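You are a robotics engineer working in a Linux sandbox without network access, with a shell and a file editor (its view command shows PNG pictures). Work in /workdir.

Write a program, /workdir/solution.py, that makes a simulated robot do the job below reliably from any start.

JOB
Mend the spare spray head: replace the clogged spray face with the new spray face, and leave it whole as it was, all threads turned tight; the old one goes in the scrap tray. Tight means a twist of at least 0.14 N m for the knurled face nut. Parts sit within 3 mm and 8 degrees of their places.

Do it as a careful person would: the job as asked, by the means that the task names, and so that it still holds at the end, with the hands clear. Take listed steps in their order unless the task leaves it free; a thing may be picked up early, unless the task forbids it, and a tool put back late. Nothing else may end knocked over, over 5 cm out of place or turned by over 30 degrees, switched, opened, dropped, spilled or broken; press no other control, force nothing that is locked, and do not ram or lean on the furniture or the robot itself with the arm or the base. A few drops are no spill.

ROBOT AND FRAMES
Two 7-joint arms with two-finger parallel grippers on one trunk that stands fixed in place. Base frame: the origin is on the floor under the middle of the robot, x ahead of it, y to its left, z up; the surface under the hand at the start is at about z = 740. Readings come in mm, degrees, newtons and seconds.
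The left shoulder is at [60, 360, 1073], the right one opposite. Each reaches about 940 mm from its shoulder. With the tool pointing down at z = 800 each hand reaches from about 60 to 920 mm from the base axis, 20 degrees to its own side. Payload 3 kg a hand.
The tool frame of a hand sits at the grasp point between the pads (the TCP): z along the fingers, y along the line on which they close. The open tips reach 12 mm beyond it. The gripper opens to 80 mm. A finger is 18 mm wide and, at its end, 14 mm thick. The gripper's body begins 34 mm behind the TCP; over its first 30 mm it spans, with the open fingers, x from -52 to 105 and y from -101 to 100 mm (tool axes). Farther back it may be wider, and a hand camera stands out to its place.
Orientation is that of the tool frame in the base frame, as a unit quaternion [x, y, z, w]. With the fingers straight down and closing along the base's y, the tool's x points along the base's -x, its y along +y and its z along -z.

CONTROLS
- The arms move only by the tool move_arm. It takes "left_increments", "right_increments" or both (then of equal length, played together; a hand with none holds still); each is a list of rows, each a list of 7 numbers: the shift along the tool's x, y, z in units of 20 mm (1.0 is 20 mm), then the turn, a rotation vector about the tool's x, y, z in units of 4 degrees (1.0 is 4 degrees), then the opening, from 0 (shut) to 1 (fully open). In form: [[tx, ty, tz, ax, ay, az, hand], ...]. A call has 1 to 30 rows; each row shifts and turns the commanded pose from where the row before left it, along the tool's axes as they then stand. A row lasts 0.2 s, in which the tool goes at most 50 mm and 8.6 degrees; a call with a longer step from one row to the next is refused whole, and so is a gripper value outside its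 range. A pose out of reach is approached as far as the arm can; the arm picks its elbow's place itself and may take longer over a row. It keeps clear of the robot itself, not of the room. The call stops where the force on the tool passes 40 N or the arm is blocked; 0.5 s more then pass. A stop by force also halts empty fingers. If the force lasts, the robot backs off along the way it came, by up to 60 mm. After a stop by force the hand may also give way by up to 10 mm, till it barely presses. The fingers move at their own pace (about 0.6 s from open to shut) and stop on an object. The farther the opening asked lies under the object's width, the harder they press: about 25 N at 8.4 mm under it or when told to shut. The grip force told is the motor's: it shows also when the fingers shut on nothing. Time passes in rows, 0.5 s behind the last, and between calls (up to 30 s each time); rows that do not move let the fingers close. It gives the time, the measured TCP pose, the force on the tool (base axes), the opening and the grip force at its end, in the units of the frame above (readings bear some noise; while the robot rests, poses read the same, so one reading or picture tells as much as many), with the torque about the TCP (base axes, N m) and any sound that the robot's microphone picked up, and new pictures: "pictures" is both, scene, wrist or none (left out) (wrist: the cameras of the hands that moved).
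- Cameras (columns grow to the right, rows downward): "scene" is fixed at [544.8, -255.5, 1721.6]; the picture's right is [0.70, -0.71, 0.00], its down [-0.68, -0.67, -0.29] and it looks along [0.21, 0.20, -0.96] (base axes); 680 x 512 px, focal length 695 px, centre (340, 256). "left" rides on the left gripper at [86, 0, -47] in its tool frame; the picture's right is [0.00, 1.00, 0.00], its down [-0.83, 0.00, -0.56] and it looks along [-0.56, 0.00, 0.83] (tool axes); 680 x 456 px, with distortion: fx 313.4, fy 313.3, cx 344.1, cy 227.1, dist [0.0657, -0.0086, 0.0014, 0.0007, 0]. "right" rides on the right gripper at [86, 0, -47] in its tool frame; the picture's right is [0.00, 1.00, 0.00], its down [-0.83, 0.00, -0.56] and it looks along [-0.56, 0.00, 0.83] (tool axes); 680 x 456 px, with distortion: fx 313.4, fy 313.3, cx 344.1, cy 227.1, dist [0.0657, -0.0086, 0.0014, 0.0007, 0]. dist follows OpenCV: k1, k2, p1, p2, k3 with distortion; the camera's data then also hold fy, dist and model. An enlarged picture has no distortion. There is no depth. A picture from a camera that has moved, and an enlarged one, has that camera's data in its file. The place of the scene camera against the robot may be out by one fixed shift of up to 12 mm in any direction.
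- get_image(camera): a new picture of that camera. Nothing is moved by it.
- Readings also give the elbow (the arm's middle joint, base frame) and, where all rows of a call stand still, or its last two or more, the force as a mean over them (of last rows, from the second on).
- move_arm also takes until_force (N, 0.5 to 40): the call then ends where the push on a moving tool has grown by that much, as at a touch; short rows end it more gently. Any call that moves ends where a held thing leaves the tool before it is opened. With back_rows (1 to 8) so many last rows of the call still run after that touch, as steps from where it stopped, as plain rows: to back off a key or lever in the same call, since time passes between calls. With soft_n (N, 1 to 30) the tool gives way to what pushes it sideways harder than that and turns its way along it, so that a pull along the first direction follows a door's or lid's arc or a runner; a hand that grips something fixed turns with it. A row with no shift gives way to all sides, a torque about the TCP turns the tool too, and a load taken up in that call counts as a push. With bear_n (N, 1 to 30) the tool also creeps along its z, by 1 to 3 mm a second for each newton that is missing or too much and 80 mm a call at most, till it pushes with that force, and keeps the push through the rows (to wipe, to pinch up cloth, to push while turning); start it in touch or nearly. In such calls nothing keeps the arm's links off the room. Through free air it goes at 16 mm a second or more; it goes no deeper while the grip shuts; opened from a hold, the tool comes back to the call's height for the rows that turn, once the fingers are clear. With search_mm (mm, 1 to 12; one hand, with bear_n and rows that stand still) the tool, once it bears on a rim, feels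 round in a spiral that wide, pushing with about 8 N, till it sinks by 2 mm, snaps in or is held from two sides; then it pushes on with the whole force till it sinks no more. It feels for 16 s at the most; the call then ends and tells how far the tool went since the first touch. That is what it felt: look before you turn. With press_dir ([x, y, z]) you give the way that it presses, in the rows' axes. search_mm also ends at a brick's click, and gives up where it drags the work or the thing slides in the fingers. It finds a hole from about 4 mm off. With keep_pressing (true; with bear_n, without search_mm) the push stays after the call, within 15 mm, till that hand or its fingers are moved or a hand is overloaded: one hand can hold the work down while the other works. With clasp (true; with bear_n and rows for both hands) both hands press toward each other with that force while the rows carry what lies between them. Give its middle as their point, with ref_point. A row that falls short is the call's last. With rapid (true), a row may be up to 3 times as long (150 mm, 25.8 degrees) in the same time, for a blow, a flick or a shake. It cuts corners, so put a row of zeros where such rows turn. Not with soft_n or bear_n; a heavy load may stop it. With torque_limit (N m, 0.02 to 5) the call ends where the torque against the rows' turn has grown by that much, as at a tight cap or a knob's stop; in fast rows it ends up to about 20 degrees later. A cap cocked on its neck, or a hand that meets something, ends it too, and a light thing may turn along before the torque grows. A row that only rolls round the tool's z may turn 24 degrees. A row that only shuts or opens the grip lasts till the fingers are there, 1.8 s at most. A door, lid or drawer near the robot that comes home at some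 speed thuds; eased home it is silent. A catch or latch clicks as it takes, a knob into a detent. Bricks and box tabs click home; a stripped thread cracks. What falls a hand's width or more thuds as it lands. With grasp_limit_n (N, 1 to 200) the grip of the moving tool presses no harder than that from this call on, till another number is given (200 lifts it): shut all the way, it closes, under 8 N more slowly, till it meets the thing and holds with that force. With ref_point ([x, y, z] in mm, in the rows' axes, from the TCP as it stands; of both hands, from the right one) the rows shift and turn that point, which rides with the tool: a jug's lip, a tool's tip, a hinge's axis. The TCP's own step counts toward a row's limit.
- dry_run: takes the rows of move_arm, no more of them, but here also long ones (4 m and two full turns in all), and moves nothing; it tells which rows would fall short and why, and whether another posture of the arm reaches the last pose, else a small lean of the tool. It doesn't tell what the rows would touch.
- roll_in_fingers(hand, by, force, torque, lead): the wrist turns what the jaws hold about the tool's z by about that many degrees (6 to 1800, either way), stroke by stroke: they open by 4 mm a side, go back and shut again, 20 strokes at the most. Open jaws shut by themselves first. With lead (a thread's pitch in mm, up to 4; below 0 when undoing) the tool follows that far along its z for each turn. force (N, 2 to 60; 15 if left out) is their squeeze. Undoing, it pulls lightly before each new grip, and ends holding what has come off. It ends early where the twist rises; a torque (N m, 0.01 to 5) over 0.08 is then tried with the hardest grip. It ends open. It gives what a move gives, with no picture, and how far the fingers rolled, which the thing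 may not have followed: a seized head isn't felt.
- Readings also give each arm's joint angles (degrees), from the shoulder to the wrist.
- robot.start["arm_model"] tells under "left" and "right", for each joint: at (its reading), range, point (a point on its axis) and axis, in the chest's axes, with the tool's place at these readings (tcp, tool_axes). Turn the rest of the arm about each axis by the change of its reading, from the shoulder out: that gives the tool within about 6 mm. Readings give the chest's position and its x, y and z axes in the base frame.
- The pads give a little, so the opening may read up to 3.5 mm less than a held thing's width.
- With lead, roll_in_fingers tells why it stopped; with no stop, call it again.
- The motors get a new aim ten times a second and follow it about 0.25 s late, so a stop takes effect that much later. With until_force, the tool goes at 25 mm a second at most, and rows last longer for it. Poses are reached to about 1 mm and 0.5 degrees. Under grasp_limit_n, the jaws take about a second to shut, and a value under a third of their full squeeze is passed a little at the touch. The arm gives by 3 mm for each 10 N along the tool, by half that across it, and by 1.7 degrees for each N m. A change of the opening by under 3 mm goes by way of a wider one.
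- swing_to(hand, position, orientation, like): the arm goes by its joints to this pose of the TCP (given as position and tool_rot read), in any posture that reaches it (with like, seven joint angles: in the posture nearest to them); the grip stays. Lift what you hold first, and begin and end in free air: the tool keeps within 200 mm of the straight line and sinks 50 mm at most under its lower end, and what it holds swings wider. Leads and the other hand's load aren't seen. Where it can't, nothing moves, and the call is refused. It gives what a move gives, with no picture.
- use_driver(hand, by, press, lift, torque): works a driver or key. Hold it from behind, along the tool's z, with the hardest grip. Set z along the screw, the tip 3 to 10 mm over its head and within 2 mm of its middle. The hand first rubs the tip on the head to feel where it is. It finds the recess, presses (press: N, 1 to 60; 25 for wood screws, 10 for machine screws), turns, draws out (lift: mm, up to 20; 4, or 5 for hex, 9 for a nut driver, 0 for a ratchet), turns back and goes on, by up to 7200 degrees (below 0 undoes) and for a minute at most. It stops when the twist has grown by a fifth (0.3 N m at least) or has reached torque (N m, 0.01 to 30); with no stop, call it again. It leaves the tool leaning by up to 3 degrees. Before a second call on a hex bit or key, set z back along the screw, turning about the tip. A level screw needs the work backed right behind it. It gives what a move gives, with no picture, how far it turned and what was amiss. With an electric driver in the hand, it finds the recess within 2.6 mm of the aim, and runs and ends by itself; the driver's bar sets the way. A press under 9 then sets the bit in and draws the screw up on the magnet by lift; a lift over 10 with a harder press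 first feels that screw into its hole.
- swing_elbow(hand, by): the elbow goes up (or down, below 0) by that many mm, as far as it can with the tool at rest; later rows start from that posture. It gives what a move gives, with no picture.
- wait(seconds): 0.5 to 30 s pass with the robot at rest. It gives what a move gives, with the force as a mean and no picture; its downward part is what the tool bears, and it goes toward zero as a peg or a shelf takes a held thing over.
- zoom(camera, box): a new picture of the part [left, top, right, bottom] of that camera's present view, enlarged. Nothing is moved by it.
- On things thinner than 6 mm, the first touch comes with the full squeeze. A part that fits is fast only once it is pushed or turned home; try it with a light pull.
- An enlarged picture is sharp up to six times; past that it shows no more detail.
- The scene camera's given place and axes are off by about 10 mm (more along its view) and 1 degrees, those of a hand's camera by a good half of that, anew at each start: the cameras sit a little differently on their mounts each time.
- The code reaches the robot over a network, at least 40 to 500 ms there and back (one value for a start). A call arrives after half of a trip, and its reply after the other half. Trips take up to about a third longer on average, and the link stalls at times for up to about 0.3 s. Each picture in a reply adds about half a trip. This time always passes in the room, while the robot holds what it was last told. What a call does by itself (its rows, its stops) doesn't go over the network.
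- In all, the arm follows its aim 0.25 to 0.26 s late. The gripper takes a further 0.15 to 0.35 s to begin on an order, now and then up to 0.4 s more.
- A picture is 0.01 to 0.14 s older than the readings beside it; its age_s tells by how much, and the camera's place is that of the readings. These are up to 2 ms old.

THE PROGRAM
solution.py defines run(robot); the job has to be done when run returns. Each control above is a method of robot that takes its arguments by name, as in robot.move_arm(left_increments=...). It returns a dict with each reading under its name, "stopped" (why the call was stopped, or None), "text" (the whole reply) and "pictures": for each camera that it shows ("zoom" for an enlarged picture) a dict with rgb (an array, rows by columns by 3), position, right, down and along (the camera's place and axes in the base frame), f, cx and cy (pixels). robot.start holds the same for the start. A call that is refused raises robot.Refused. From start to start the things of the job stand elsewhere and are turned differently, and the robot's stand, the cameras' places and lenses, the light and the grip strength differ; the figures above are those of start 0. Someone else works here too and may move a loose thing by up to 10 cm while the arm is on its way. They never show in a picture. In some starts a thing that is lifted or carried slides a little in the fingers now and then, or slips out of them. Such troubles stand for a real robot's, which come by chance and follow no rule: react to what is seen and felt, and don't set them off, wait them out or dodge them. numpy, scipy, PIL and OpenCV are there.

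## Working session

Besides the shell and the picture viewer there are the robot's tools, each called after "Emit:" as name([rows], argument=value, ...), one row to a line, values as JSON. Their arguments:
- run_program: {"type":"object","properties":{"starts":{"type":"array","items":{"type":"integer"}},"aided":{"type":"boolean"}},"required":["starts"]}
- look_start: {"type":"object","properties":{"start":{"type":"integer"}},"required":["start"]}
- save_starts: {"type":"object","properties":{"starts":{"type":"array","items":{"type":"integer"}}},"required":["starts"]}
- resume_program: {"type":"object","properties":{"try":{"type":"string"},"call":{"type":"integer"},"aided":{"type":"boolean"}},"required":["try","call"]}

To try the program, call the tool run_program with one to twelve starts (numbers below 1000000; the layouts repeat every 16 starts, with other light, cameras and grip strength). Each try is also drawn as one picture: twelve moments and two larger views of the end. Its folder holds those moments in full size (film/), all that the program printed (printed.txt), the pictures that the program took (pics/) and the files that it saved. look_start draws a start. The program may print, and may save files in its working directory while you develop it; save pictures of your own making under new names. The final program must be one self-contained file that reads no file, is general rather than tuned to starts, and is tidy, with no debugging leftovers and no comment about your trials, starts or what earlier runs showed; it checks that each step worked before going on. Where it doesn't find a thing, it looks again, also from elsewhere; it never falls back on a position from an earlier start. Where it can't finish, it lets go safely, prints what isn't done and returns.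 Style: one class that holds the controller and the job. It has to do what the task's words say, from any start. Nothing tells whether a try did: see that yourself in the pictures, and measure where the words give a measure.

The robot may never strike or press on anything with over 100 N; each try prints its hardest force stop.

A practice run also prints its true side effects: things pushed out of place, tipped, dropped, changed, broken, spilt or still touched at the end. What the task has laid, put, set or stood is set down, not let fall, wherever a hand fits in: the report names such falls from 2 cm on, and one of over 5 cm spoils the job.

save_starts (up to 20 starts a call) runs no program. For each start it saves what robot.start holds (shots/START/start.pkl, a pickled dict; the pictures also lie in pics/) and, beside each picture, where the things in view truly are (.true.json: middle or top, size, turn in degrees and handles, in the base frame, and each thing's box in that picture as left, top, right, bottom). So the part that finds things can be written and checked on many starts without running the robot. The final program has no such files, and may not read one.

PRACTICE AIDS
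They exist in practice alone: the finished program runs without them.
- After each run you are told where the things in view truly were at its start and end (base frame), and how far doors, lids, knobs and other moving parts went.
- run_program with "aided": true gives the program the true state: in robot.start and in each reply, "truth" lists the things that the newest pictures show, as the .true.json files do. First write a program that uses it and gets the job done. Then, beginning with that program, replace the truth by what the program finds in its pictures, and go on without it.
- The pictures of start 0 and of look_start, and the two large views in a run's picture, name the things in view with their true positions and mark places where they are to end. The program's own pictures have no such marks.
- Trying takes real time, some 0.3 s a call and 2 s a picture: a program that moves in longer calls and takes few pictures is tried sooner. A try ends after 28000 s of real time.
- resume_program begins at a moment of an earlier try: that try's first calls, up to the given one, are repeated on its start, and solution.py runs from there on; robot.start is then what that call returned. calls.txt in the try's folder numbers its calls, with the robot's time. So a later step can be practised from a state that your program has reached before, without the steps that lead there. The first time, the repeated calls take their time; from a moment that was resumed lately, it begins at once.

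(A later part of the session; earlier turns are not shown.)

Emit:
run_program(starts=[18,25,30,17,22,24,28,35,37,44,48,51], aided=true)

```text
start 18: the program ran to its end; ended at 525 s after 273 calls; force stops 0; side effects: none; picture: runs/016_start18/film.png
truly, at the start (base frame, mm): spare spray valve middle [712.0, 36.0, 791.0], turned -125.0 degrees; new spray face middle [695.0, 229.0, 746.0], turned -14.0 degrees; bumper ring middle [735.0, 69.0, 820.0], turned -125.0 degrees; knurled face nut middle [735.0, 69.0, 840.0], turned -125.0 degrees; clogged spray face middle [735.0, 69.0, 824.0], turned -125.0 degrees; scrap top [800.0, -240.0, 744.0], turned -112.0 degrees; spare parts pan middle [805.0, 250.0, 747.0], turned -90.0 degrees; scrap tray middle [800.0, -240.0, 756.0], turned -112.0 degrees
truly, at the end (base frame, mm): spare spray valve middle [712.0, 36.0, 791.0], turned -124.0 degrees; new spray face middle [735.0, 69.0, 824.0], turned -36.0 degrees; bumper ring middle [735.0, 69.0, 820.0], turned -98.0 degrees; knurled face nut middle [735.0, 69.0, 840.0], turned 168.0 degrees; clogged spray face middle [806.0, -242.0, 750.0], turned 155.0 degrees; scrap top [800.0, -240.0, 744.0], turned -112.0 degrees
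 g0.1 j13,78,-13,54,-39 el1217  
  > close_on knurled face nut
   . t502 n1 l 735.0,69.2,849.2 e0.4,-0.2,-68 F-0.7,0.3,0.5 Tz-0.01 o21.0 g36.7 j13,78,-12,54,-38 el1217  
  < close_on None offset [-0.1, -0.0, 8.7][0.0, -0.0, -1.0] at [734.6, 69.1, 840.5] true knurled f[735, 69, 840]y-179t0 cpu0.0
  > tighten
   . t503 n1 l 734.9,69.4,849.2 e0.3,-0.1,-71 F-3.1,-2.2,0.0 Tz0.06 o20.9 g36.4 j13,78,-13,54,-41 el1216  knurled f[735, 69, 840]y-179t0
   . t504 n1 l 734.8,69.6,849.2 e0.3,0.0,-74 F0.0,-0.8,0.0 Tz0.11 o20.9 g36.7 j14,78,-13,54,-44 el1219  knurled f[735, 69, 840]y-180t0
   . t505 n1 l 734.9,69.4,849.2 e0.3,-0.1,-77 F-1.9,-0.1,1.3 Tz0.11 o20.9 g37.2 j14,78,-14,54,-47 el1216  knurled f[735, 69, 840]y178t0
   . t506 n1 l 734.9,69.5,849.2 e0.2,-0.1,-80 F0.4,-0.6,0.4 Tz0.16 o21.0 g37.2 j15,78,-14,54,-49 el1217  knurled f[735, 69, 840]y176t0
   . t507 n1 l 734.9,69.6,849.2 e0.2,0.0,-83 F-1.6,-2.4,-0.1 Tz0.18 o21.2 g37.3 j15,78,-15,54,-52 el1220  knurled f[735, 69, 840]y173t0
   . t508 n1 l 734.9,69.6,849.2 e0.2,0.0,-86 F-0.3,0.1,1.5 Tz0.16 o21.2 g36.9 j16,78,-15,54,-55 el1217  knurled f[735, 69, 840]y171t0
   . t509 n1 l 734.9,69.5,849.2 e0.2,0.0,-89 F-1.7,-0.8,2.3 Tz0.24 o21.2 g37.2 j16,78,-16,54,-57 el1219  knurled f[735, 69, 840]y169t0
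   . t510 n1 l 734.9,69.7,849.2 e0.2,-0.0,-92 F0.1,-0.4,1.7 Tz0.25 o21.3 g37.3 j17,78,-16,54,-60 el1217  knurled f[735, 69, 840]y168t0
  < tighten True  cpu0.0
 > let_go_on_head knurled face nut
  . t511 n1 l 734.9,69.8,849.1 e0.2,-0.0,-92 F-0.0,0.1,0.0 Tz-0.03 o42.2 g0.1 j17,78,-16,54,-61 el1217  
  . t512 n2 l 735.0,69.8,870.5 e0.2,-0.0,-92 F0.7,0.0,-0.1 Tz-0.02 o42.2 g0.0 j17,79,-16,56,-61 el1228  
 > nut_height
  . t513 n1 l 733.9,68.5,875.5 e0.2,-0.0,-92 F-0.8,-0.3,-0.8 Tz-0.03 o42.2 g0.1 j18,79,-16,56,-61 el1226  
  . t516 n1 l 734.2,68.7,875.7 e0.2,-0.0,-92 F-0.2,0.1,0.1 Tz0.01 o0.0 g28.4 j18,79,-16,56,-61 el1231  
  . t518 n8 l 734.4,68.8,863.2 e0.2,-0.0,-92 F-0.3,0.1,-0.1 Tz0.03 o0.0 g28.6 j17,78,-16,55,-61 el1223 stopped in row 8 (left hand): the force on the tool changed by as much as was asked; the commanded pose now lies on the row's line, as far along as th 
  . t519 n1 l 734.4,69.0,882.7 e0.2,-0.0,-92 F-0.2,-0.5,-1.0 Tz0.0 o0.0 g28.9 j18,78,-16,57,-61 el1233  
 < nut_height -0.20  cpu0.0
> recover None
 . t520 n2 r 469.7,-520.5,1000.5 e0.1,-0.5,-0 F0.1,0.2,-0.3 Tz0.0 o79.8 g0.1 j-7,145,-2,48,-20 el1404  
. t525 n20 l 469.5,519.0,1001.6 e0.2,-0.3,0 F-0.2,-0.6,-0.3 Tz-0.05 o79.7 g0.0 j-3,145,-1,48,-20 el1401

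start 25: the program ran to its end; ended at 458 s after 282 calls; force stops 0; side effects: none; picture: runs/016_start25/film.png
truly, at the start (base frame, mm): spare spray valve middle [717.0, -41.0, 791.0], turned -65.0 degrees; new spray face middle [635.0, 110.0, 746.0], turned -30.0 degrees; bumper ring middle [700.0, -5.0, 820.0], turned -65.0 degrees; knurled face nut middle [700.0, -5.0, 840.0], turned -65.0 degrees; clogged spray face middle [700.0, -5.0, 824.0], turned -65.0 degrees; scrap top [755.0, -287.0, 744.0], turned -81.0 degrees; scrap tray middle [755.0, -287.0, 756.0], turned -81.0 degrees; spare parts pan middle [755.0, 200.0, 747.0], turned -90.0 degrees
truly, at the end (base frame, mm): spare spray valve middle [716.0, -41.0, 791.0], turned -64.0 degrees; new spray face middle [698.0, -5.0, 824.0], turned 19.0 degrees; bumper ring middle [699.0, -5.0, 820.0], turned -66.0 degrees; knurled face nut middle [699.0, -5.0, 840.0], turned -32.0 degrees; clogged spray face middle [762.0, -290.0, 750.0], turned -72.0 degrees; scrap top [755.0, -287.0, 744.0], turned -81.0 degrees; blue tape gun middle [714.0, 695.0, 769.0], turned 5.0 degrees; scrap tray middle [755.0, -287.0, 756.0], turned -81.0 degrees
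 Tz0.2 o21.1 g31.9 j31,79,-30,56,-24 el1210  knurled f[699, -5, 840]y-31t0
   . t437 n1 r 698.3,-5.5,849.3 e-0.1,-0.1,65 F-0.6,-0.7,1.3 Tz0.15 o21.2 g31.8 j31,79,-29,56,-21 el1208  knurled f[699, -5, 840]y-31t0
   . t438 n1 r 698.3,-5.5,849.3 e-0.1,-0.1,62 F0.6,0.0,-0.3 Tz0.14 o21.2 g32.6 j32,79,-30,56,-18 el1208  knurled f[699, -5, 840]y-31t0
   . t439 n1 r 698.5,-5.1,849.3 e-0.1,-0.1,59 F-0.3,0.1,1.4 Tz0.17 o21.6 g32.2 j31,79,-30,56,-15 el1208  knurled f[699, -5, 840]y-31t0
   . t440 n1 r 698.5,-5.0,849.3 e-0.1,-0.1,56 F0.2,-1.3,0.9 Tz0.09 o21.4 g32.1 j30,79,-29,56,-12 el1210  knurled f[699, -5, 840]y-31t0
   . t440 n1 r 698.5,-5.0,849.3 e-0.1,-0.1,53 F3.2,-0.4,-0.4 Tz0.05 o21.3 g32.3 j30,79,-28,56,-9 el1210  knurled f[699, -5, 840]y-31t0
   . t441 n1 r 698.1,-5.4,849.3 e0.0,-0.1,50 F1.7,-0.6,0.4 Tz0.05 o21.3 g32.0 j29,80,-28,56,-6 el1212  knurled f[699, -5, 840]y-31t0
   . t442 n1 r 698.4,-5.1,849.3 e-0.1,-0.2,47 F1.4,-2.7,1.0 Tz0.02 o21.3 g31.5 j29,80,-28,56,-4 el1210  knurled f[699, -5, 840]y-31t0
   . t443 n1 r 698.1,-5.4,849.3 e-0.2,0.2,44 F-0.8,-3.3,1.1 Tz0.19 o21.2 g31.1 j28,79,-27,56,-1 el1212  knurled f[699, -5, 840]y-31t0
   . t443 n1 r 698.3,-5.1,849.3 e-0.2,0.3,41 F2.0,-3.1,0.7 Tz0.29 o21.2 g30.8 j28,79,-26,56,1 el1213  knurled f[699, -5, 840]y-32t0
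   . t444 n1 r 698.4,-5.1,849.3 e-0.2,0.3,38 F0.1,-0.7,-0.7 Tz0.2 o21.3 g31.9 j27,79,-26,56,4 el1213  knurled f[699, -5, 840]y-32t0
  < tighten True  cpu0.0
 > let_go_on_head knurled face nut
  . t445 n1 r 698.0,-4.7,849.3 e-0.2,-0.2,38 F0.3,-0.5,-0.1 Tz0.01 o42.2 g0.0 j27,80,-26,55,5 el1213  
  . t446 n2 r 697.8,-4.5,870.2 e-0.1,-0.1,38 F0.1,-0.1,-0.8 Tz0.0 o42.2 g0.0 j28,80,-25,57,4 el1222  
 > nut_height
  . t447 n1 r 696.8,-5.2,875.3 e-0.1,-0.1,38 F-0.2,-0.7,-0.9 Tz0.0 o42.2 g0.1 j28,80,-25,57,4 el1225  
  . t449 n1 r 696.9,-4.7,875.7 e-0.1,-0.1,38 F-0.1,0.0,-0.0 Tz-0.02 o0.0 g4.9 j28,80,-25,57,4 el1226  
  . t451 n8 r 697.9,-5.6,863.2 e-0.1,-0.1,38 F0.5,-0.6,0.5 Tz0.02 o0.0 g5.0 j27,80,-25,56,4 el1220 stopped in row 8 (right hand): the force on the tool changed by as much as was asked; the commanded pose now lies on the row's line, as far along as t 
  . t452 n1 r 698.4,-5.1,882.6 e-0.2,0.2,37 F-0.3,0.0,0.2 Tz0.05 o0.0 g4.4 j28,79,-24,58,4 el1229  
 < nut_height -0.20  cpu0.0
> recover None
 . t453 n2 l 469.9,520.3,1000.0 e0.0,0.2,-0 F-0.1,0.1,0.4 Tz0.02 o79.9 g0.1 j2,144,1,49,-22 el1399  
. t458 n21 r 469.0,-518.6,999.9 e0.3,-0.3,0 F-0.5,-0.2,-0.4 Tz0.03 o79.8 g0.1 j13,145,5,48,-25 el1399

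start 30: the program ran to its end; ended at 573 s after 307 calls; force stops 0; side effects: none; picture: runs/016_start30/film.png
truly, at the start (base frame, mm): spare spray valve middle [650.0, 7.0, 791.0], turned -109.0 degrees; new spray face middle [789.0, 256.0, 750.0], turned 108.0 degrees; bumper ring middle [663.0, 45.0, 820.0], turned -109.0 degrees; knurled face nut middle [663.0, 45.0, 840.0], turned -109.0 degrees; clogged spray face middle [663.0, 45.0, 824.0], turned -109.0 degrees; scrap top [771.0, -202.0, 744.0], turned -83.0 degrees; scrap tray middle [771.0, -202.0, 756.0], turned -83.0 degrees; spare parts pan middle [755.0, 250.0, 747.0], turned -90.0 degrees
truly, at the end (base frame, mm): spare spray valve middle [650.0, 8.0, 791.0], turned -108.0 degrees; new spray face middle [662.0, 45.0, 824.0], turned 101.0 degrees; bumper ring middle [663.0, 46.0, 820.0], turned -86.0 degrees; knurled face nut middle [663.0, 46.0, 840.0], turned -142.0 degrees; clogged spray face middle [777.0, -205.0, 750.0], turned -148.0 degrees; scrap top [771.0, -202.0, 744.0], turned -83.0 degrees; blue tape gun middle [714.0, 745.0, 769.0], turned 5.0 degrees
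d f[663, 46, 840]y-141t0
   . t546 n1 l 661.4,43.9,847.7 e0.2,0.3,-123 F-8.2,2.1,2.5 Tz0.01 o21.3 g23.2 j15,96,-13,46,-87 el1262  knurled f[663, 46, 840]y-141t0
   . t547 n1 l 661.6,44.3,847.7 e-0.1,0.1,-126 F-4.5,1.3,1.8 Tz0.08 o21.1 g22.8 j16,96,-14,46,-90 el1264  knurled f[663, 46, 840]y-141t0
   . t548 n1 l 661.6,44.5,847.7 e0.1,0.2,-129 F-5.4,2.3,0.7 Tz0.15 o21.2 g23.3 j16,96,-14,46,-92 el1263  knurled f[663, 46, 840]y-141t0
   . t549 n1 l 661.6,44.6,847.7 e0.1,0.3,-131 F-4.8,1.8,0.8 Tz0.23 o21.0 g22.9 j17,96,-15,46,-95 el1262  knurled f[663, 46, 840]y-141t0
   . t550 n1 l 661.7,44.7,847.6 e0.2,0.3,-135 F-5.7,2.0,0.7 Tz0.12 o21.9 g22.8 j17,96,-15,47,-98 el1264  knurled f[663, 46, 840]y-142t0
   . t552 n1 l 662.0,45.1,847.7 e-0.1,0.3,-138 F-6.7,3.6,2.4 Tz0.1 o21.4 g22.7 j18,96,-16,46,-101 el1264  knurled f[663, 46, 840]y-142t0
   . t553 n1 l 662.1,45.2,847.7 e-0.1,0.2,-141 F-3.7,2.4,0.0 Tz0.09 o21.5 g23.1 j18,96,-16,46,-104 el1262  knurled f[663, 46, 840]y-142t0
   . t554 n1 l 662.3,45.3,847.7 e-0.1,0.2,-144 F-2.8,1.9,0.0 Tz0.06 o21.4 g23.0 j19,96,-17,47,-106 el1261  knurled f[663, 46, 840]y-142t0
   . t555 n1 l 662.1,45.2,847.6 e0.2,0.3,-147 F-4.1,4.9,0.9 Tz0.07 o21.4 g23.1 j20,96,-17,47,-109 el1264  knurled f[663, 46, 840]y-142t0
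   . t556 n1 l 662.2,45.3,847.6 e0.2,0.4,-150 F-5.1,3.1,1.0 Tz0.04 o21.3 g22.8 j20,95,-18,47,-112 el1261  knurled f[663, 46, 840]y-142t0
  < tighten True  cpu0.1
 > let_go_on_head knurled face nut
  . t558 n1 l 662.2,45.4,847.7 e0.2,0.3,-150 F-0.1,0.0,-0.0 Tz0.01 o42.5 g0.1 j20,96,-18,47,-112 el1262  
  . t559 n2 l 662.6,44.0,869.8 e0.2,0.3,-150 F0.2,-0.3,-0.3 Tz0.01 o42.5 g0.0 j21,95,-17,49,-112 el1269  
 > nut_height
  . t560 n1 l 663.4,44.2,874.6 e0.2,0.3,-150 F1.1,-0.2,-0.2 Tz0.01 o42.5 g0.0 j21,95,-17,50,-112 el1270  
  . t562 n1 l 663.4,44.2,874.8 e0.2,0.4,-150 F0.0,0.2,-0.1 Tz0.02 o0.0 g18.2 j21,95,-17,50,-112 el1270  
  . t565 n8 l 663.0,44.4,863.4 e0.1,0.1,-150 F0.1,-0.1,-0.5 Tz0.01 o0.0 g18.9 j21,96,-18,48,-112 el1266 stopped in row 8 (left hand): the force on the tool changed by as much as was asked; the commanded pose now lies on the row's line, as far along as th 
  . t566 n1 l 662.3,43.9,883.7 e0.1,0.1,-150 F1.4,0.6,-0.4 Tz0.0 o0.0 g18.3 j21,96,-17,50,-112 el1277  
 < nut_height 0.00  cpu0.0
> recover None
 . t568 n2 r 469.9,-520.2,1000.6 e0.0,-0.2,0 F0.4,0.3,-0.3 Tz0.01 o79.9 g0.0 j-3,144,-1,48,-21 el1397  
. t573 n22 l 470.4,519.7,1000.1 e-0.3,0.0,-0 F0.7,-0.7,-0.2 Tz0.0 o79.9 g0.1 j-3,144,-0,49,-21 el1395

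start 17: the program ran to its end; ended at 402 s after 242 calls; force stops 0; side effects: none; picture: runs/016_start17/film.png
truly, at the start (base frame, mm): spare spray valve middle [613.0, -89.0, 791.0], turned -86.0 degrees; new spray face middle [731.0, -86.0, 746.0], turned -29.0 degrees; bumper ring middle [610.0, -49.0, 820.0], turned -86.0 degrees; knurled face nut middle [610.0, -49.0, 840.0], turned -86.0 degrees; clogged spray face middle [610.0, -49.0, 824.0], turned -86.0 degrees; scrap top [752.0, -329.0, 744.0], turned -106.0 degrees; spare parts pan middle [705.0, 150.0, 747.0], turned -90.0 degrees; scrap tray middle [752.0, -329.0, 756.0], turned -106.0 degrees
truly, at the end (base frame, mm): spare spray valve middle [613.0, -89.0, 791.0], turned -85.0 degrees; new spray face middle [609.0, -49.0, 824.0], turned 171.0 degrees; bumper ring middle [610.0, -49.0, 820.0], turned -116.0 degrees; knurled face nut middle [610.0, -49.0, 840.0], turned -140.0 degrees; clogged spray face middle [759.0, -333.0, 750.0], turned -105.0 degrees; scrap top [752.0, -329.0, 744.0], turned -106.0 degrees; blue tape gun middle [664.0, 645.0, 769.0], turned 5.0 degrees; scrap tray middle [752.0, -329.0, 756.0], turned -106.0 degrees
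1294  
  > close_on knurled face nut
   . t382 n1 r 610.0,-47.7,849.7 e-0.3,0.2,74 F-0.7,-0.1,0.2 Tz-0.01 o21.2 g35.5 j18,108,-15,42,-35 el1299  
  < close_on None offset [0.1, -0.0, 9.2][0.02, -0.01, -1.0] at [610.3, -47.9, 840.5] true knurled f[610, -49, 840]y-126t0 cpu0.0
  > tighten
   . t383 n1 r 610.0,-47.8,849.7 e-0.3,0.1,72 F-6.5,-0.5,1.1 Tz0.08 o21.2 g35.2 j17,108,-15,41,-33 el1296  knurled f[610, -49, 840]y-127t0
   . t384 n1 r 609.9,-48.2,849.7 e-0.2,0.1,69 F-5.3,0.2,1.2 Tz0.09 o21.0 g35.7 j17,108,-14,41,-30 el1298  knurled f[610, -49, 840]y-128t0
   . t384 n1 r 610.0,-48.1,849.7 e-0.3,0.2,66 F-5.6,-0.6,1.0 Tz0.08 o21.0 g35.2 j16,108,-14,41,-28 el1295  knurled f[610, -49, 840]y-129t0
   . t385 n1 r 610.1,-48.0,849.7 e-0.3,0.2,63 F-4.4,-0.9,1.4 Tz0.15 o21.0 g35.0 j16,108,-13,41,-25 el1295  knurled f[610, -49, 840]y-131t0
   . t386 n1 r 610.1,-48.0,849.7 e-0.3,0.2,60 F-3.3,1.1,0.2 Tz0.11 o21.0 g35.1 j15,108,-12,41,-22 el1297  knurled f[610, -49, 840]y-134t0
   . t387 n1 r 610.1,-48.1,849.7 e-0.5,0.1,57 F-4.3,1.3,1.3 Tz0.18 o21.0 g34.5 j14,108,-12,41,-20 el1294  knurled f[610, -49, 840]y-136t0
   . t388 n1 r 610.2,-48.1,849.7 e-0.4,0.2,54 F-1.7,1.4,-1.6 Tz0.17 o21.0 g35.5 j14,108,-12,41,-17 el1297  knurled f[610, -49, 840]y-138t0
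   . t388 n1 r 610.3,-48.0,849.7 e-0.4,0.3,51 F-3.5,0.7,1.1 Tz0.31 o21.1 g34.9 j13,108,-11,41,-14 el1297  knurled f[610, -49, 840]y-140t0
  < tighten True  cpu0.0
 > let_go_on_head knurled face nut
  . t390 n1 r 610.3,-48.1,849.7 e-0.4,0.3,51 F-0.3,0.4,0.1 Tz0.02 o42.0 g0.0 j13,108,-11,41,-14 el1297  
  . t391 n2 r 611.9,-49.3,868.9 e-0.4,0.3,51 F0.3,0.3,-0.3 Tz-0.04 o42.0 g0.0 j14,108,-10,43,-14 el1305  
 > nut_height
  . t392 n1 r 609.4,-48.1,875.5 e-0.4,0.3,51 F0.0,-0.3,-0.4 Tz0.0 o42.0 g0.2 j14,108,-10,44,-14 el1309  
  . t393 n1 r 609.0,-47.9,875.6 e-0.5,0.0,51 F0.0,-0.0,0.2 Tz-0.01 o0.0 g26.8 j14,109,-11,43,-14 el1308  
  . t396 n8 r 608.7,-47.7,863.2 e-0.5,0.0,51 F0.3,0.0,-0.1 Tz0.01 o0.0 g26.9 j14,109,-11,42,-14 el1304 stopped in row 8 (right hand): the force on the tool changed by as much as was asked; the commanded pose now lies on the row's line, as far along as t 
  . t396 n1 r 609.1,-46.2,882.5 e-0.5,0.0,51 F-0.3,0.2,-0.5 Tz0.02 o0.0 g27.8 j14,108,-10,44,-14 el1310  
 < nut_height -0.20  cpu0.0
> recover None
 . t397 n2 l 470.1,519.8,1000.4 e0.1,-0.0,0 F0.0,0.2,0.4 Tz-0.01 o79.9 g0.1 j6,144,2,49,-22 el1399  
. t402 n19 r 470.2,-522.2,998.2 e0.3,-0.3,0 F0.1,0.0,-0.2 Tz0.01 o79.6 g0.1 j-9,144,-2,48,-20 el1399

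start 22: the program ran to its end; ended at 589 s after 313 calls; force stops 0; side effects: none; picture: runs/016_start22/film.png
truly, at the start (base frame, mm): spare spray valve middle [654.0, 12.0, 791.0], turned -92.0 degrees; new spray face middle [776.0, 40.0, 746.0], turned 25.0 degrees; bumper ring middle [655.0, 52.0, 820.0], turned -92.0 degrees; knurled face nut middle [655.0, 52.0, 840.0], turned -92.0 degrees; clogged spray face middle [655.0, 52.0, 824.0], turned -92.0 degrees; scrap top [743.0, -182.0, 744.0], turned -97.0 degrees; spare parts pan middle [705.0, 250.0, 747.0], turned -90.0 degrees; scrap tray middle [743.0, -182.0, 756.0], turned -97.0 degrees; spray head leaflet middle [972.0, 60.0, 873.0], turned -102.0 degrees
truly, at the end (base frame, mm): spare spray valve middle [653.0, 13.0, 791.0], turned -92.0 degrees; new spray face middle [655.0, 52.0, 824.0], turned -82.0 degrees; bumper ring middle [654.0, 53.0, 820.0], turned -51.0 degrees; knurled face nut middle [654.0, 53.0, 840.0], turned -103.0 degrees; clogged spray face middle [749.0, -183.0, 750.0], turned -159.0 degrees; scrap top [743.0, -182.0, 744.0], turned -97.0 degrees; blue tape gun middle [663.0, 745.0, 769.0], turned 5.0 degrees; spare parts pan middle [705.0, 250.0, 747.0], turned -90.0 degrees
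t0
  . t567 n1 l 654.0,52.6,849.1 e0.1,-0.2,169 F-0.1,-0.1,-0.2 Tz0.0 o35.8 g0.1 j37,98,-34,49,-144 el1256  
  . t568 n5 l 654.2,51.7,849.3 e-0.0,-0.4,-72 F0.5,0.0,0.0 Tz-0.01 o35.8 g0.0 j16,99,-14,44,-36 el1275  
  . t569 n1 l 654.7,53.0,848.5 e0.2,0.3,-73 F0.0,-0.5,0.5 Tz0.02 o35.8 g0.1 j16,99,-14,45,-37 el1271  
  > close_on knurled face nut
   . t570 n1 l 654.4,52.9,848.5 e0.2,0.3,-73 F-1.2,0.1,0.3 Tz0.03 o21.2 g33.1 j16,99,-14,45,-37 el1270  
  < close_on None offset [-0.8, 0.0, 8.0][0.02, -0.01, -1.0] at [655.2, 52.4, 840.5] true knurled f[654, 53, 840]y-87t0 cpu0.0
  > tighten
   . t571 n1 l 654.5,52.9,848.5 e0.2,0.3,-75 F-2.5,-1.6,-0.4 Tz0.1 o21.2 g33.0 j16,99,-14,45,-39 el1272  knurled f[654, 53, 840]y-90t0
   . t572 n1 l 654.5,53.0,848.5 e0.2,0.3,-79 F-3.5,0.8,-0.2 Tz0.17 o21.2 g33.3 j17,99,-15,45,-42 el1274  knurled f[654, 53, 840]y-93t0
   . t573 n1 l 654.5,53.0,848.5 e0.2,0.1,-82 F-1.0,-0.1,0.2 Tz0.16 o21.2 g32.9 j18,99,-16,45,-45 el1270  knurled f[654, 53, 840]y-96t0
   . t574 n1 l 654.5,53.0,848.4 e0.2,0.1,-84 F-0.1,0.8,0.1 Tz0.17 o21.2 g32.4 j18,99,-16,45,-47 el1272  knurled f[654, 53, 840]y-99t0
   . t574 n1 l 654.6,53.0,848.4 e0.2,0.2,-87 F-0.3,-0.6,0.0 Tz0.25 o21.2 g33.1 j19,99,-16,46,-50 el1272  knurled f[654, 53, 840]y-101t0
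   . t575 n1 l 654.6,53.0,848.3 e0.3,0.2,-90 F-1.3,-1.7,-0.1 Tz0.35 o21.2 g32.5 j19,99,-17,46,-53 el1270  knurled f[654, 53, 840]y-103t0
  < tighten True  cpu0.0
 > let_go_on_head knurled face nut
  . t576 n1 l 655.0,53.1,849.0 e0.2,0.1,-91 F-0.8,-0.6,-0.7 Tz-0.03 o42.0 g0.0 j19,98,-17,46,-53 el1270  
  . t578 n2 l 655.2,52.2,870.0 e0.3,0.2,-91 F0.7,0.6,-0.8 Tz-0.03 o42.0 g0.2 j20,98,-16,48,-54 el1278  
 > nut_height
  . t578 n1 l 655.1,53.6,874.9 e0.2,0.1,-91 F-0.1,-0.6,0.7 Tz0.0 o42.0 g0.2 j20,99,-16,48,-54 el1280  
  . t580 n1 l 655.2,53.3,875.8 e0.2,0.1,-91 F0.0,0.0,0.1 Tz-0.03 o0.1 g32.5 j20,99,-16,48,-54 el1282  
  . t582 n8 l 655.2,53.6,863.3 e0.2,0.1,-91 F-0.1,0.1,1.0 Tz0.04 o0.1 g32.3 j20,99,-16,47,-54 el1276 stopped in row 8 (left hand): the force on the tool changed by as much as was asked; the commanded pose now lies on the row's line, as far along as th 
  . t583 n1 l 655.1,53.8,882.5 e0.3,0.2,-91 F0.0,0.4,-0.4 Tz0.0 o0.1 g33.0 j20,99,-16,49,-54 el1287  
 < nut_height -0.10  cpu0.0
> recover None
 . t584 n2 r 469.5,-520.5,1000.4 e0.1,0.2,0 F0.4,0.2,-1.0 Tz-0.01 o79.7 g0.0 j-35,144,-12,50,-12 el1390  
. t589 n19 l 471.4,518.4,1000.7 e-0.1,0.1,0 F-0.2,-0.2,0.6 Tz0.0 o79.8 g0.0 j-2,144,-0,49,-21 el1399

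start 24: the program ran to its end; ended at 471 s after 254 calls; force stops 0; side effects: none; picture: runs/016_start24/film.png
truly, at the start (base frame, mm): spare spray valve middle [639.0, -39.0, 791.0], turned -65.0 degrees; new spray face middle [589.0, 192.0, 746.0], turned 18.0 degrees; bumper ring middle [622.0, -3.0, 820.0], turned -65.0 degrees; knurled face nut middle [622.0, -3.0, 840.0], turned -65.0 degrees; clogged spray face middle [622.0, -3.0, 824.0], turned -65.0 degrees; scrap top [733.0, -261.0, 744.0], turned -94.0 degrees; spare parts pan middle [705.0, 200.0, 747.0], turned -90.0 degrees; scrap tray middle [733.0, -261.0, 756.0], turned -94.0 degrees
truly, at the end (base frame, mm): spare spray valve middle [638.0, -39.0, 791.0], turned -64.0 degrees; new spray face middle [620.0, -3.0, 824.0], turned -130.0 degrees; bumper ring middle [620.0, -3.0, 820.0], turned -71.0 degrees; knurled face nut middle [620.0, -3.0, 840.0], turned -152.0 degrees; clogged spray face middle [737.0, -263.0, 750.0], turned -65.0 degrees; scrap top [733.0, -261.0, 744.0], turned -94.0 degrees; blue tape gun middle [663.0, 695.0, 769.0], turned 5.0 degrees; scrap tray middle [733.0, -261.0, 756.0], turned -94.0 degrees
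6,0.8,0.2 Tz0.14 o21.5 g23.1 j10,100,-9,44,8 el1278  knurled f[620, -3, 840]y-151t0
   . t446 n1 r 619.7,-3.3,849.0 e-0.1,0.2,26 F0.1,1.4,-0.3 Tz0.05 o21.5 g23.4 j9,100,-8,44,11 el1276  knurled f[620, -3, 840]y-151t0
   . t448 n1 r 619.7,-3.3,849.0 e-0.0,0.2,24 F0.2,0.0,0.7 Tz-0.01 o21.5 g23.8 j9,100,-8,44,14 el1277  knurled f[620, -3, 840]y-151t0
   . t448 n1 r 619.7,-3.3,849.0 e-0.1,0.3,20 F0.2,0.5,-0.4 Tz0.03 o21.4 g23.0 j8,100,-7,44,16 el1275  knurled f[620, -3, 840]y-151t0
   . t450 n1 r 619.6,-3.3,849.0 e-0.0,0.2,18 F-0.9,-0.1,0.8 Tz0.08 o21.3 g23.4 j8,100,-7,44,19 el1279  knurled f[620, -3, 840]y-151t0
   . t451 n1 r 619.6,-3.3,849.0 e-0.0,0.2,15 F-0.4,0.3,-0.8 Tz0.13 o21.0 g22.8 j7,100,-6,44,21 el1275  knurled f[620, -3, 840]y-151t0
   . t452 n1 r 619.7,-3.2,849.0 e-0.1,-0.0,12 F-0.6,-0.1,-0.5 Tz0.19 o21.0 g23.3 j7,101,-6,43,24 el1281  knurled f[620, -3, 840]y-152t0
   . t453 n1 r 619.7,-3.2,849.0 e-0.1,-0.0,9 F0.0,-1.3,1.3 Tz0.15 o21.3 g23.0 j6,101,-5,43,27 el1281  knurled f[620, -3, 840]y-152t0
   . t454 n1 r 619.7,-3.2,848.9 e-0.1,-0.0,6 F-0.1,-0.1,0.5 Tz0.11 o21.4 g23.0 j6,101,-5,43,30 el1278  knurled f[620, -3, 840]y-152t0
   . t455 n1 r 619.7,-3.2,848.9 e0.0,0.0,3 F0.8,-0.2,-0.8 Tz0.11 o21.8 g23.1 j5,101,-4,43,32 el1279  knurled f[620, -3, 840]y-152t0
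   . t456 n1 r 619.6,-3.2,848.9 e-0.2,0.2,-0 F-0.3,0.4,0.1 Tz0.09 o21.8 g23.3 j4,100,-4,44,35 el1279  knurled f[620, -3, 840]y-152t0
  < tighten True  cpu0.1
 > let_go_on_head knurled face nut
  . t457 n1 r 619.6,-3.2,848.9 e-0.2,0.2,-0 F0.0,0.2,0.2 Tz0.0 o41.7 g0.2 j4,100,-4,44,35 el1279  
  . t458 n2 r 619.8,-3.3,870.0 e-0.2,0.2,-0 F0.1,0.1,0.1 Tz0.01 o41.7 g0.2 j4,100,-4,46,35 el1288  
 > nut_height
  . t460 n1 r 620.4,-2.4,875.4 e-0.2,0.2,-0 F-0.2,-0.7,-0.2 Tz-0.02 o41.7 g0.1 j4,100,-4,46,35 el1291  
  . t461 n1 r 619.5,-2.1,875.3 e-0.2,0.2,-0 F0.1,-0.1,-0.0 Tz0.0 o0.0 g15.4 j4,100,-4,46,35 el1291  
  . t464 n8 r 620.5,-2.4,863.2 e-0.2,0.2,-0 F-0.8,-0.6,0.0 Tz0.0 o0.0 g15.8 j4,100,-4,45,35 el1285 stopped in row 8 (right hand): the force on the tool changed by as much as was asked; the commanded pose now lies on the row's line, as far along as t 
  . t465 n1 r 620.2,-2.4,883.5 e-0.2,0.2,-0 F0.6,0.0,-0.1 Tz0.0 o0.0 g15.8 j5,100,-4,47,35 el1294  
 < nut_height -0.20  cpu0.0
> recover None
 . t466 n2 l 470.3,519.4,999.8 e-0.2,0.0,-0 F0.2,-0.1,0.3 Tz-0.01 o79.7 g0.1 j8,144,3,49,-24 el1399  
. t471 n20 r 468.4,-519.2,1000.6 e-0.0,-0.1,-0 F1.1,0.0,0.4 Tz-0.01 o79.4 g0.1 j-19,145,-6,49,-17 el1399

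start 28: the program ran to its end; ended at 64 s after 28 calls; force stops 0; side effects: none; picture: runs/016_start28/film.png
truly, at the start (base frame, mm): spare spray valve middle [797.0, -91.0, 791.0], turned -101.0 degrees; new spray face middle [671.0, 155.0, 746.0], turned 144.0 degrees; bumper ring middle [805.0, -52.0, 820.0], turned -101.0 degrees; knurled face nut middle [805.0, -52.0, 840.0], turned -101.0 degrees; clogged spray face middle [805.0, -52.0, 824.0], turned -101.0 degrees; scrap top [812.0, -326.0, 744.0], turned -80.0 degrees; scrap tray middle [812.0, -326.0, 756.0], turned -80.0 degrees
truly, at the end (base frame, mm): spare spray valve middle [797.0, -91.0, 791.0], turned -101.0 degrees; new spray face middle [671.0, 155.0, 746.0], turned 144.0 degrees; bumper ring middle [805.0, -52.0, 820.0], turned -101.0 degrees; knurled face nut middle [805.0, -52.0, 840.0], turned -101.0 degrees; clogged spray face middle [805.0, -52.0, 824.0], turned -101.0 degrees; scrap top [812.0, -326.0, 744.0], turned -80.0 degrees; blue tape gun middle [764.0, 645.0, 769.0], turned 5.0 degrees
> prepare None
 > find_head
  > survey 0
   . t2 n4 l 500.1,171.3,1121.0 e0.0,0.0,0 F-0.7,0.4,0.6 Tz-0.01 o80.3 g0.1 j4,126,1,67,22 el1402  
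   view 1
   . t5 n13 l 470.1,520.4,998.4 e0.0,0.0,0 F0.1,0.3,-0.2 Tz-0.02 o80.3 g0.0 j-23,144,-7,49,-16 el1394  
   . t7 n5 r 499.9,-169.2,1119.3 e0.0,0.0,0 F1.1,0.0,-0.2 Tz0.02 o79.9 g0.1 j13,126,3,67,21 el1399  
   view 2
  < survey [{hand=left},{hand=right}]  cpu0.2
  > hover [786.3, -94.0, 830.0] 100 0
   . t12 n11 r 785.7,-94.6,931.0 e0.1,-0.1,20 F-0.2,0.4,1.0 Tz0.0 o79.9 g0.1 j11,61,-10,68,4 el1207  
  view 3
  view 4
  > survey 1
   . t16 n11 r 599.7,-279.9,1079.4 e-0.1,0.1,-0 F-0.8,0.6,1.1 Tz0.02 o79.9 g0.0 j8,118,0,63,8 el1389  
   view 5
   . t19 n11 r 470.5,-521.6,1000.9 e0.1,0.1,0 F-0.2,-0.3,-0.1 Tz-0.05 o79.9 g0.1 j-9,144,-3,49,-20 el1397  
   . t22 n12 l 600.4,277.7,1081.6 e0.0,0.0,0 F-0.1,-0.6,0.2 Tz0.0 o80.3 g0.1 j-6,118,-0,63,9 el1389  
   view 6
  < survey [{hand=right},{hand=left}]  cpu0.2
  . t28 n11 l 470.7,521.5,998.8 e0.0,-0.1,0 F-0.6,-0.7,0.7 Tz0.01 o80.3 g0.0 j-24,144,-7,49,-16 el1399  
  > hover [802.8, -93.4, 830.0] 100 0
   . t33 n20 r 803.6,-92.3,931.3 e-0.1,-0.0,19 F-0.7,-0.6,0.4 Tz0.01 o79.9 g0.2 j7,50,-6,73,2 el1175  
  view 7
  view 8
  > survey 2
   . t37 n15 r 440.1,-62.3,1057.7 e0.2,-0.3,0 F-0.4,0.5,0.7 Tz-0.01 o79.9 g0.1 j14,132,3,58,35 el1398  
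   view 9
   . t42 n17 r 469.6,-520.1,1001.6 e0.1,0.2,0 F-0.8,-1.2,0.4 Tz-0.01 o79.9 g0.1 j-21,144,-6,49,-16 el1399  
   . t46 n18 l 438.4,60.3,1059.7 e0.1,-0.0,0 F-0.5,0.6,0.1 Tz0.02 o80.3 g0.1 j14,132,3,58,36 el1398  
   view 10
  < survey [{hand=right},{hand=left}]  cpu0.2
  . t52 n17 l 472.1,521.2,997.9 e0.0,0.0,0 F0.5,-0.1,-0.4 Tz-0.02 o80.3 g0.0 j-23,144,-7,48,-16 el1396  
  > hover [790.3, -94.8, 830.0] 100 0
   . t57 n19 r 790.4,-96.2,929.9 e-0.3,-0.1,20 F0.7,0.1,1.5 Tz-0.01 o79.9 g0.0 j-1,59,1,69,-0 el1200  
  view 11
  view 12
Stopped: the spray head is not found. Not done: find the spray head; take the nut off; take the bumper ring off; put the clogged face in the scrap tray; fit the new face; fit the bumper ring; turn the nut tight.
> recover None
 . t59 n2 l 470.3,519.7,1000.3 e0.0,0.0,0 F-0.2,-0.6,0.8 Tz0.0 o80.3 g0.0 j-23,144,-7,49,-16 el1398  
. t64 n20 r 469.7,-520.5,995.5 e0.0,-0.1,0 F-1.0,0.6,0.1 Tz-0.02 o79.9 g0.1 j-18,145,-6,48,-18 el1396

start 35: the program ran to its end; ended at 505 s after 270 calls; force stops 0; side effects: none; picture: runs/016_start35/film.png
truly, at the start (base frame, mm): spare spray valve middle [706.0, 19.0, 791.0], turned -112.0 degrees; new spray face middle [793.0, 285.0, 750.0], turned 162.0 degrees; bumper ring middle [720.0, 56.0, 820.0], turned -112.0 degrees; knurled face nut middle [720.0, 56.0, 840.0], turned -112.0 degrees; clogged spray face middle [720.0, 56.0, 824.0], turned -112.0 degrees; scrap top [779.0, -204.0, 744.0], turned -76.0 degrees; spare parts pan middle [755.0, 250.0, 747.0], turned -90.0 degrees; scrap tray middle [779.0, -204.0, 756.0], turned -76.0 degrees; spray head leaflet middle [980.0, 170.0, 873.0], turned -92.0 degrees
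truly, at the end (base frame, mm): spare spray valve middle [706.0, 19.0, 791.0], turned -112.0 degrees; new spray face middle [721.0, 56.0, 824.0], turned -174.0 degrees; bumper ring middle [721.0, 56.0, 820.0], turned -97.0 degrees; knurled face nut middle [721.0, 56.0, 840.0], turned 173.0 degrees; clogged spray face middle [784.0, -207.0, 750.0], turned -127.0 degrees; scrap top [779.0, -204.0, 744.0], turned -76.0 degrees; blue tape gun middle [713.0, 745.0, 769.0], turned 5.0 degrees
1228  
  . t480 n1 l 720.5,55.5,848.6 e0.2,0.3,-70 F0.6,-0.4,0.1 Tz0.0 o35.9 g0.1 j11,81,-11,53,-40 el1226  
  . t481 n1 l 722.2,57.1,849.4 e-0.3,-0.1,-70 F-0.5,-0.8,-0.3 Tz0.0 o35.9 g0.0 j12,81,-10,52,-40 el1226  
  . t482 n1 l 720.6,56.7,849.6 e0.2,0.3,-70 F-0.5,0.1,-0.6 Tz-0.03 o35.9 g0.0 j11,81,-11,53,-40 el1229  
  > close_on knurled face nut
   . t483 n1 l 720.4,56.2,849.5 e0.3,-0.1,-70 F-0.5,0.2,0.0 Tz0.0 o21.0 g26.5 j11,81,-11,52,-39 el1226  
  < close_on None offset [-0.2, 0.0, 9.0][0.03, -0.01, -1.0] at [721.2, 56.4, 840.5] true knurled f[721, 56, 840]y-175t0 cpu0.0
  > tighten
   . t484 n1 l 720.4,56.2,849.5 e0.3,0.0,-73 F-1.2,0.5,0.8 Tz0.12 o21.0 g27.0 j12,81,-11,52,-42 el1227  knurled f[721, 56, 840]y-177t0
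   . t485 n1 l 720.4,56.2,849.5 e0.3,-0.0,-75 F-0.7,0.0,0.8 Tz0.13 o21.0 g27.2 j12,81,-12,52,-44 el1228  knurled f[721, 56, 840]y-180t0
   . t486 n1 l 720.3,56.0,849.1 e0.2,-0.1,-79 F-0.1,0.2,-0.2 Tz0.11 o21.1 g26.4 j13,81,-12,52,-47 el1226  knurled f[721, 56, 840]y178t0
   . t487 n1 l 720.3,56.1,849.1 e0.2,-0.1,-81 F-0.5,0.2,-0.4 Tz0.1 o21.1 g26.4 j13,81,-13,53,-50 el1227  knurled f[721, 56, 840]y176t0
   . t488 n1 l 720.3,56.2,849.1 e0.2,-0.1,-84 F-1.5,-0.5,0.5 Tz0.21 o21.6 g27.3 j14,81,-13,53,-53 el1228  knurled f[721, 56, 840]y175t0
   . t489 n1 l 720.3,56.1,849.1 e0.2,-0.1,-87 F0.2,-0.4,0.1 Tz0.24 o21.6 g26.5 j14,81,-14,53,-56 el1228  knurled f[721, 56, 840]y173t0
   . t490 n1 l 720.3,56.1,849.1 e0.2,-0.1,-90 F-0.4,-0.2,-0.7 Tz0.23 o21.7 g27.0 j15,81,-14,53,-58 el1229  knurled f[721, 56, 840]y173t0
  < tighten True  cpu0.0
 > let_go_on_head knurled face nut
  . t491 n1 l 720.3,56.2,849.2 e0.3,-0.2,-91 F-0.0,0.1,0.0 Tz-0.01 o42.4 g0.0 j15,81,-14,53,-59 el1229  
  . t493 n2 l 720.5,56.1,867.3 e0.3,-0.0,-91 F1.0,-0.4,-0.7 Tz0.01 o42.4 g0.0 j15,81,-14,54,-59 el1235  
 > nut_height
  . t494 n1 l 721.8,56.5,876.7 e0.3,-0.2,-91 F-0.1,-0.6,0.8 Tz-0.01 o42.4 g0.1 j16,81,-14,55,-59 el1239  
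  . t495 n1 l 721.8,56.6,876.6 e0.3,-0.2,-91 F0.0,-0.1,0.1 Tz-0.06 o0.2 g21.6 j16,81,-14,55,-59 el1238  
  . t498 n8 l 722.2,56.5,863.3 e0.2,-0.1,-91 F0.1,-0.1,2.0 Tz0.01 o0.2 g20.5 j15,81,-14,54,-59 el1231  
  . t499 n1 l 721.4,57.0,881.7 e0.3,-0.2,-91 F0.5,-0.2,-0.2 Tz-0.02 o0.2 g21.2 j16,81,-14,56,-59 el1239  
 < nut_height -0.10  cpu0.0
> recover None
 . t500 n2 r 470.7,-519.5,1000.2 e0.1,-0.2,-0 F0.9,0.2,-0.2 Tz-0.01 o80.0 g0.0 j1,144,0,48,-21 el1401  
. t505 n20 l 470.1,518.8,999.1 e0.1,0.0,0 F-0.4,0.1,-0.3 Tz-0.03 o79.9 g0.0 j-6,144,-2,48,-20 el1397

start 37: the program ran to its end; ended at 495 s after 281 calls; force stops 0; side effects: none; picture: runs/016_start37/film.png
truly, at the start (base frame, mm): spare spray valve middle [682.0, 17.0, 791.0], turned -80.0 degrees; new spray face middle [840.0, -19.0, 746.0], turned -99.0 degrees; bumper ring middle [675.0, 56.0, 820.0], turned -80.0 degrees; knurled face nut middle [675.0, 56.0, 840.0], turned -80.0 degrees; clogged spray face middle [675.0, 56.0, 824.0], turned -80.0 degrees; scrap top [787.0, -198.0, 744.0], turned -59.0 degrees; scrap tray middle [787.0, -198.0, 756.0], turned -59.0 degrees; spare parts pan middle [766.0, 250.0, 747.0], turned -91.0 degrees
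truly, at the end (base frame, mm): spare spray valve middle [681.0, 17.0, 791.0], turned -80.0 degrees; new spray face middle [674.0, 57.0, 824.0], turned -145.0 degrees; bumper ring middle [674.0, 57.0, 820.0], turned -76.0 degrees; knurled face nut middle [674.0, 57.0, 840.0], turned -111.0 degrees; clogged spray face middle [790.0, -200.0, 750.0], turned -119.0 degrees; scrap top [787.0, -198.0, 744.0], turned -59.0 degrees; blue tape gun middle [713.0, 745.0, 769.0], turned 5.0 degrees
]y-108t0
   . t473 n1 l 674.2,57.0,849.2 e0.2,-0.0,-122 F-0.3,-0.2,0.0 Tz0.13 o21.1 g26.3 j26,94,-24,49,-82 el1253  knurled f[674, 57, 840]y-108t0
   . t474 n1 l 674.2,56.9,849.2 e0.2,-0.1,-125 F-0.3,-1.4,0.7 Tz0.2 o21.1 g26.2 j26,94,-24,49,-84 el1254  knurled f[674, 57, 840]y-109t0
   . t475 n1 l 674.2,56.9,849.2 e0.2,-0.2,-128 F-1.1,0.7,0.4 Tz0.16 o21.2 g25.5 j27,94,-25,49,-87 el1251  knurled f[674, 57, 840]y-110t0
   . t476 n1 l 674.4,57.2,849.2 e0.2,-0.2,-131 F0.3,0.3,-0.4 Tz0.19 o21.5 g26.3 j28,94,-25,49,-90 el1254  knurled f[674, 57, 840]y-110t0
   . t477 n1 l 674.2,57.0,849.2 e0.2,-0.2,-134 F0.9,-0.4,-0.4 Tz0.11 o21.4 g26.3 j28,94,-26,49,-93 el1253  knurled f[674, 57, 840]y-110t0
   . t478 n1 l 674.1,56.8,849.2 e0.2,-0.2,-137 F-0.2,0.2,-0.6 Tz0.16 o21.4 g26.3 j28,94,-26,49,-96 el1252  knurled f[674, 57, 840]y-111t0
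   . t478 n1 l 674.2,56.9,849.2 e0.2,-0.3,-140 F0.0,-0.4,-0.5 Tz0.1 o21.4 g26.6 j29,94,-27,49,-98 el1248  knurled f[674, 57, 840]y-111t0
   . t479 n1 l 674.4,57.1,849.2 e0.2,-0.3,-143 F0.5,-0.5,-0.4 Tz0.04 o21.4 g26.4 j30,94,-27,49,-101 el1251  knurled f[674, 57, 840]y-111t0
   . t480 n1 l 674.2,56.9,849.2 e0.2,-0.3,-146 F-0.3,-0.3,0.3 Tz0.1 o21.4 g25.9 j30,94,-28,49,-104 el1249  knurled f[674, 57, 840]y-111t0
   . t481 n1 l 674.1,56.9,849.2 e0.2,-0.3,-149 F-0.3,-0.8,-0.7 Tz0.03 o21.4 g25.9 j30,94,-28,50,-107 el1249  knurled f[674, 57, 840]y-111t0
  < tighten True  cpu0.1
 > let_go_on_head knurled face nut
  . t482 n1 l 674.1,56.8,849.2 e0.2,-0.3,-149 F0.1,0.1,0.1 Tz0.0 o42.4 g0.1 j31,94,-28,50,-107 el1249  
  . t484 n2 l 674.2,57.7,868.9 e0.2,-0.3,-149 F-0.4,-0.9,0.5 Tz0.01 o42.4 g0.0 j31,94,-27,51,-107 el1259  
 > nut_height
  . t484 n1 l 674.2,56.4,875.7 e0.2,-0.3,-149 F-0.6,0.4,-0.3 Tz0.0 o42.4 g0.0 j32,94,-27,52,-107 el1261  
  . t486 n1 l 674.2,56.5,875.7 e0.2,-0.3,-149 F0.1,0.3,-0.1 Tz-0.01 o0.0 g18.7 j32,94,-27,52,-107 el1261  
  . t488 n8 l 674.0,55.4,863.3 e0.2,-0.3,-149 F0.3,-0.1,1.1 Tz-0.02 o0.0 g19.0 j31,94,-28,51,-107 el1258 stopped in row 8 (left hand): the force on the tool changed by as much as was asked; the commanded pose now lies on the row's line, as far along as th 
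  . t489 n1 l 674.1,56.0,883.4 e0.2,-0.3,-149 F0.9,0.5,-0.8 Tz0.01 o0.0 g19.0 j32,94,-27,52,-108 el1265  
 < nut_height -0.10  cpu0.0
> recover None
 . t490 n2 r 470.1,-520.7,1000.1 e0.0,-0.1,0 F0.4,-0.5,-0.3 Tz0.0 o80.0 g0.0 j-13,144,-4,48,-19 el1400  
. t495 n21 l 471.7,521.5,998.8 e-0.3,0.2,-0 F-0.4,-0.4,0.8 Tz0.03 o79.6 g0.0 j10,144,3,49,-24 el1398

start 44: the program ran to its end; ended at 455 s after 265 calls; force stops 0; side effects: none; picture: runs/016_start44/film.png
truly, at the start (base frame, mm): spare spray valve middle [797.0, -91.0, 791.0], turned -101.0 degrees; new spray face middle [671.0, 155.0, 746.0], turned 144.0 degrees; bumper ring middle [805.0, -52.0, 820.0], turned -101.0 degrees; knurled face nut middle [805.0, -52.0, 840.0], turned -101.0 degrees; clogged spray face middle [805.0, -52.0, 824.0], turned -101.0 degrees; scrap top [813.0, -326.0, 744.0], turned -79.0 degrees; spare parts pan middle [805.0, 150.0, 747.0], turned -90.0 degrees; scrap tray middle [813.0, -326.0, 756.0], turned -79.0 degrees
truly, at the end (base frame, mm): spare spray valve middle [782.0, -95.0, 791.0], turned -94.0 degrees; new spray face middle [785.0, -55.0, 824.0], turned 71.0 degrees; bumper ring middle [785.0, -55.0, 820.0], turned -98.0 degrees; knurled face nut middle [785.0, -55.0, 840.0], turned -142.0 degrees; clogged spray face middle [820.0, -327.0, 750.0], turned -94.0 degrees; scrap top [813.0, -326.0, 744.0], turned -79.0 degrees; blue tape gun middle [763.0, 645.0, 769.0], turned 5.0 degrees; brown carton right bottom flap middle [645.0, 843.0, 744.0], turned to -0.0 degrees (shut 90.0, open 0.0)
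truly, parts that move: brown carton right bottom flap turns from 90 (shut) to 0 (open) degrees: -0 at the start, -0 to -0 on the way, -0 at the end
 the amount asked; the commanded pose is now the measured one knurled f[785, -55, 840]y-128t0
  . t434 n1 r 784.8,-55.0,849.1 e-0.1,-0.1,-52 F-0.3,0.2,-0.3 Tz-0.01 o36.0 g0.1 j-8,55,8,64,72 el1152  
  . t436 n5 r 784.7,-54.8,849.2 e-0.1,-0.3,68 F0.3,0.4,-0.1 Tz-0.01 o36.0 g0.0 j10,55,-10,64,-41 el1152  
  > close_on knurled face nut
   . t437 n1 r 784.9,-54.8,849.3 e-0.1,-0.2,68 F0.3,0.1,-0.1 Tz0.04 o21.1 g28.2 j10,55,-10,64,-41 el1152  
  < close_on None offset [0.4, -0.0, 8.8][-0.0, -0.0, -1.0] at [785.0, -55.2, 840.5] true knurled f[785, -55, 840]y-128t0 cpu0.0
  > tighten
   . t438 n1 r 784.9,-54.8,849.3 e-0.1,-0.2,65 F1.7,-0.8,0.4 Tz0.09 o21.1 g28.5 j10,55,-10,64,-38 el1149  knurled f[785, -55, 840]y-131t0
   . t439 n1 r 784.9,-54.8,849.3 e-0.1,-0.2,62 F1.6,-0.2,0.5 Tz0.07 o21.1 g28.1 j9,55,-9,64,-36 el1148  knurled f[785, -55, 840]y-133t0
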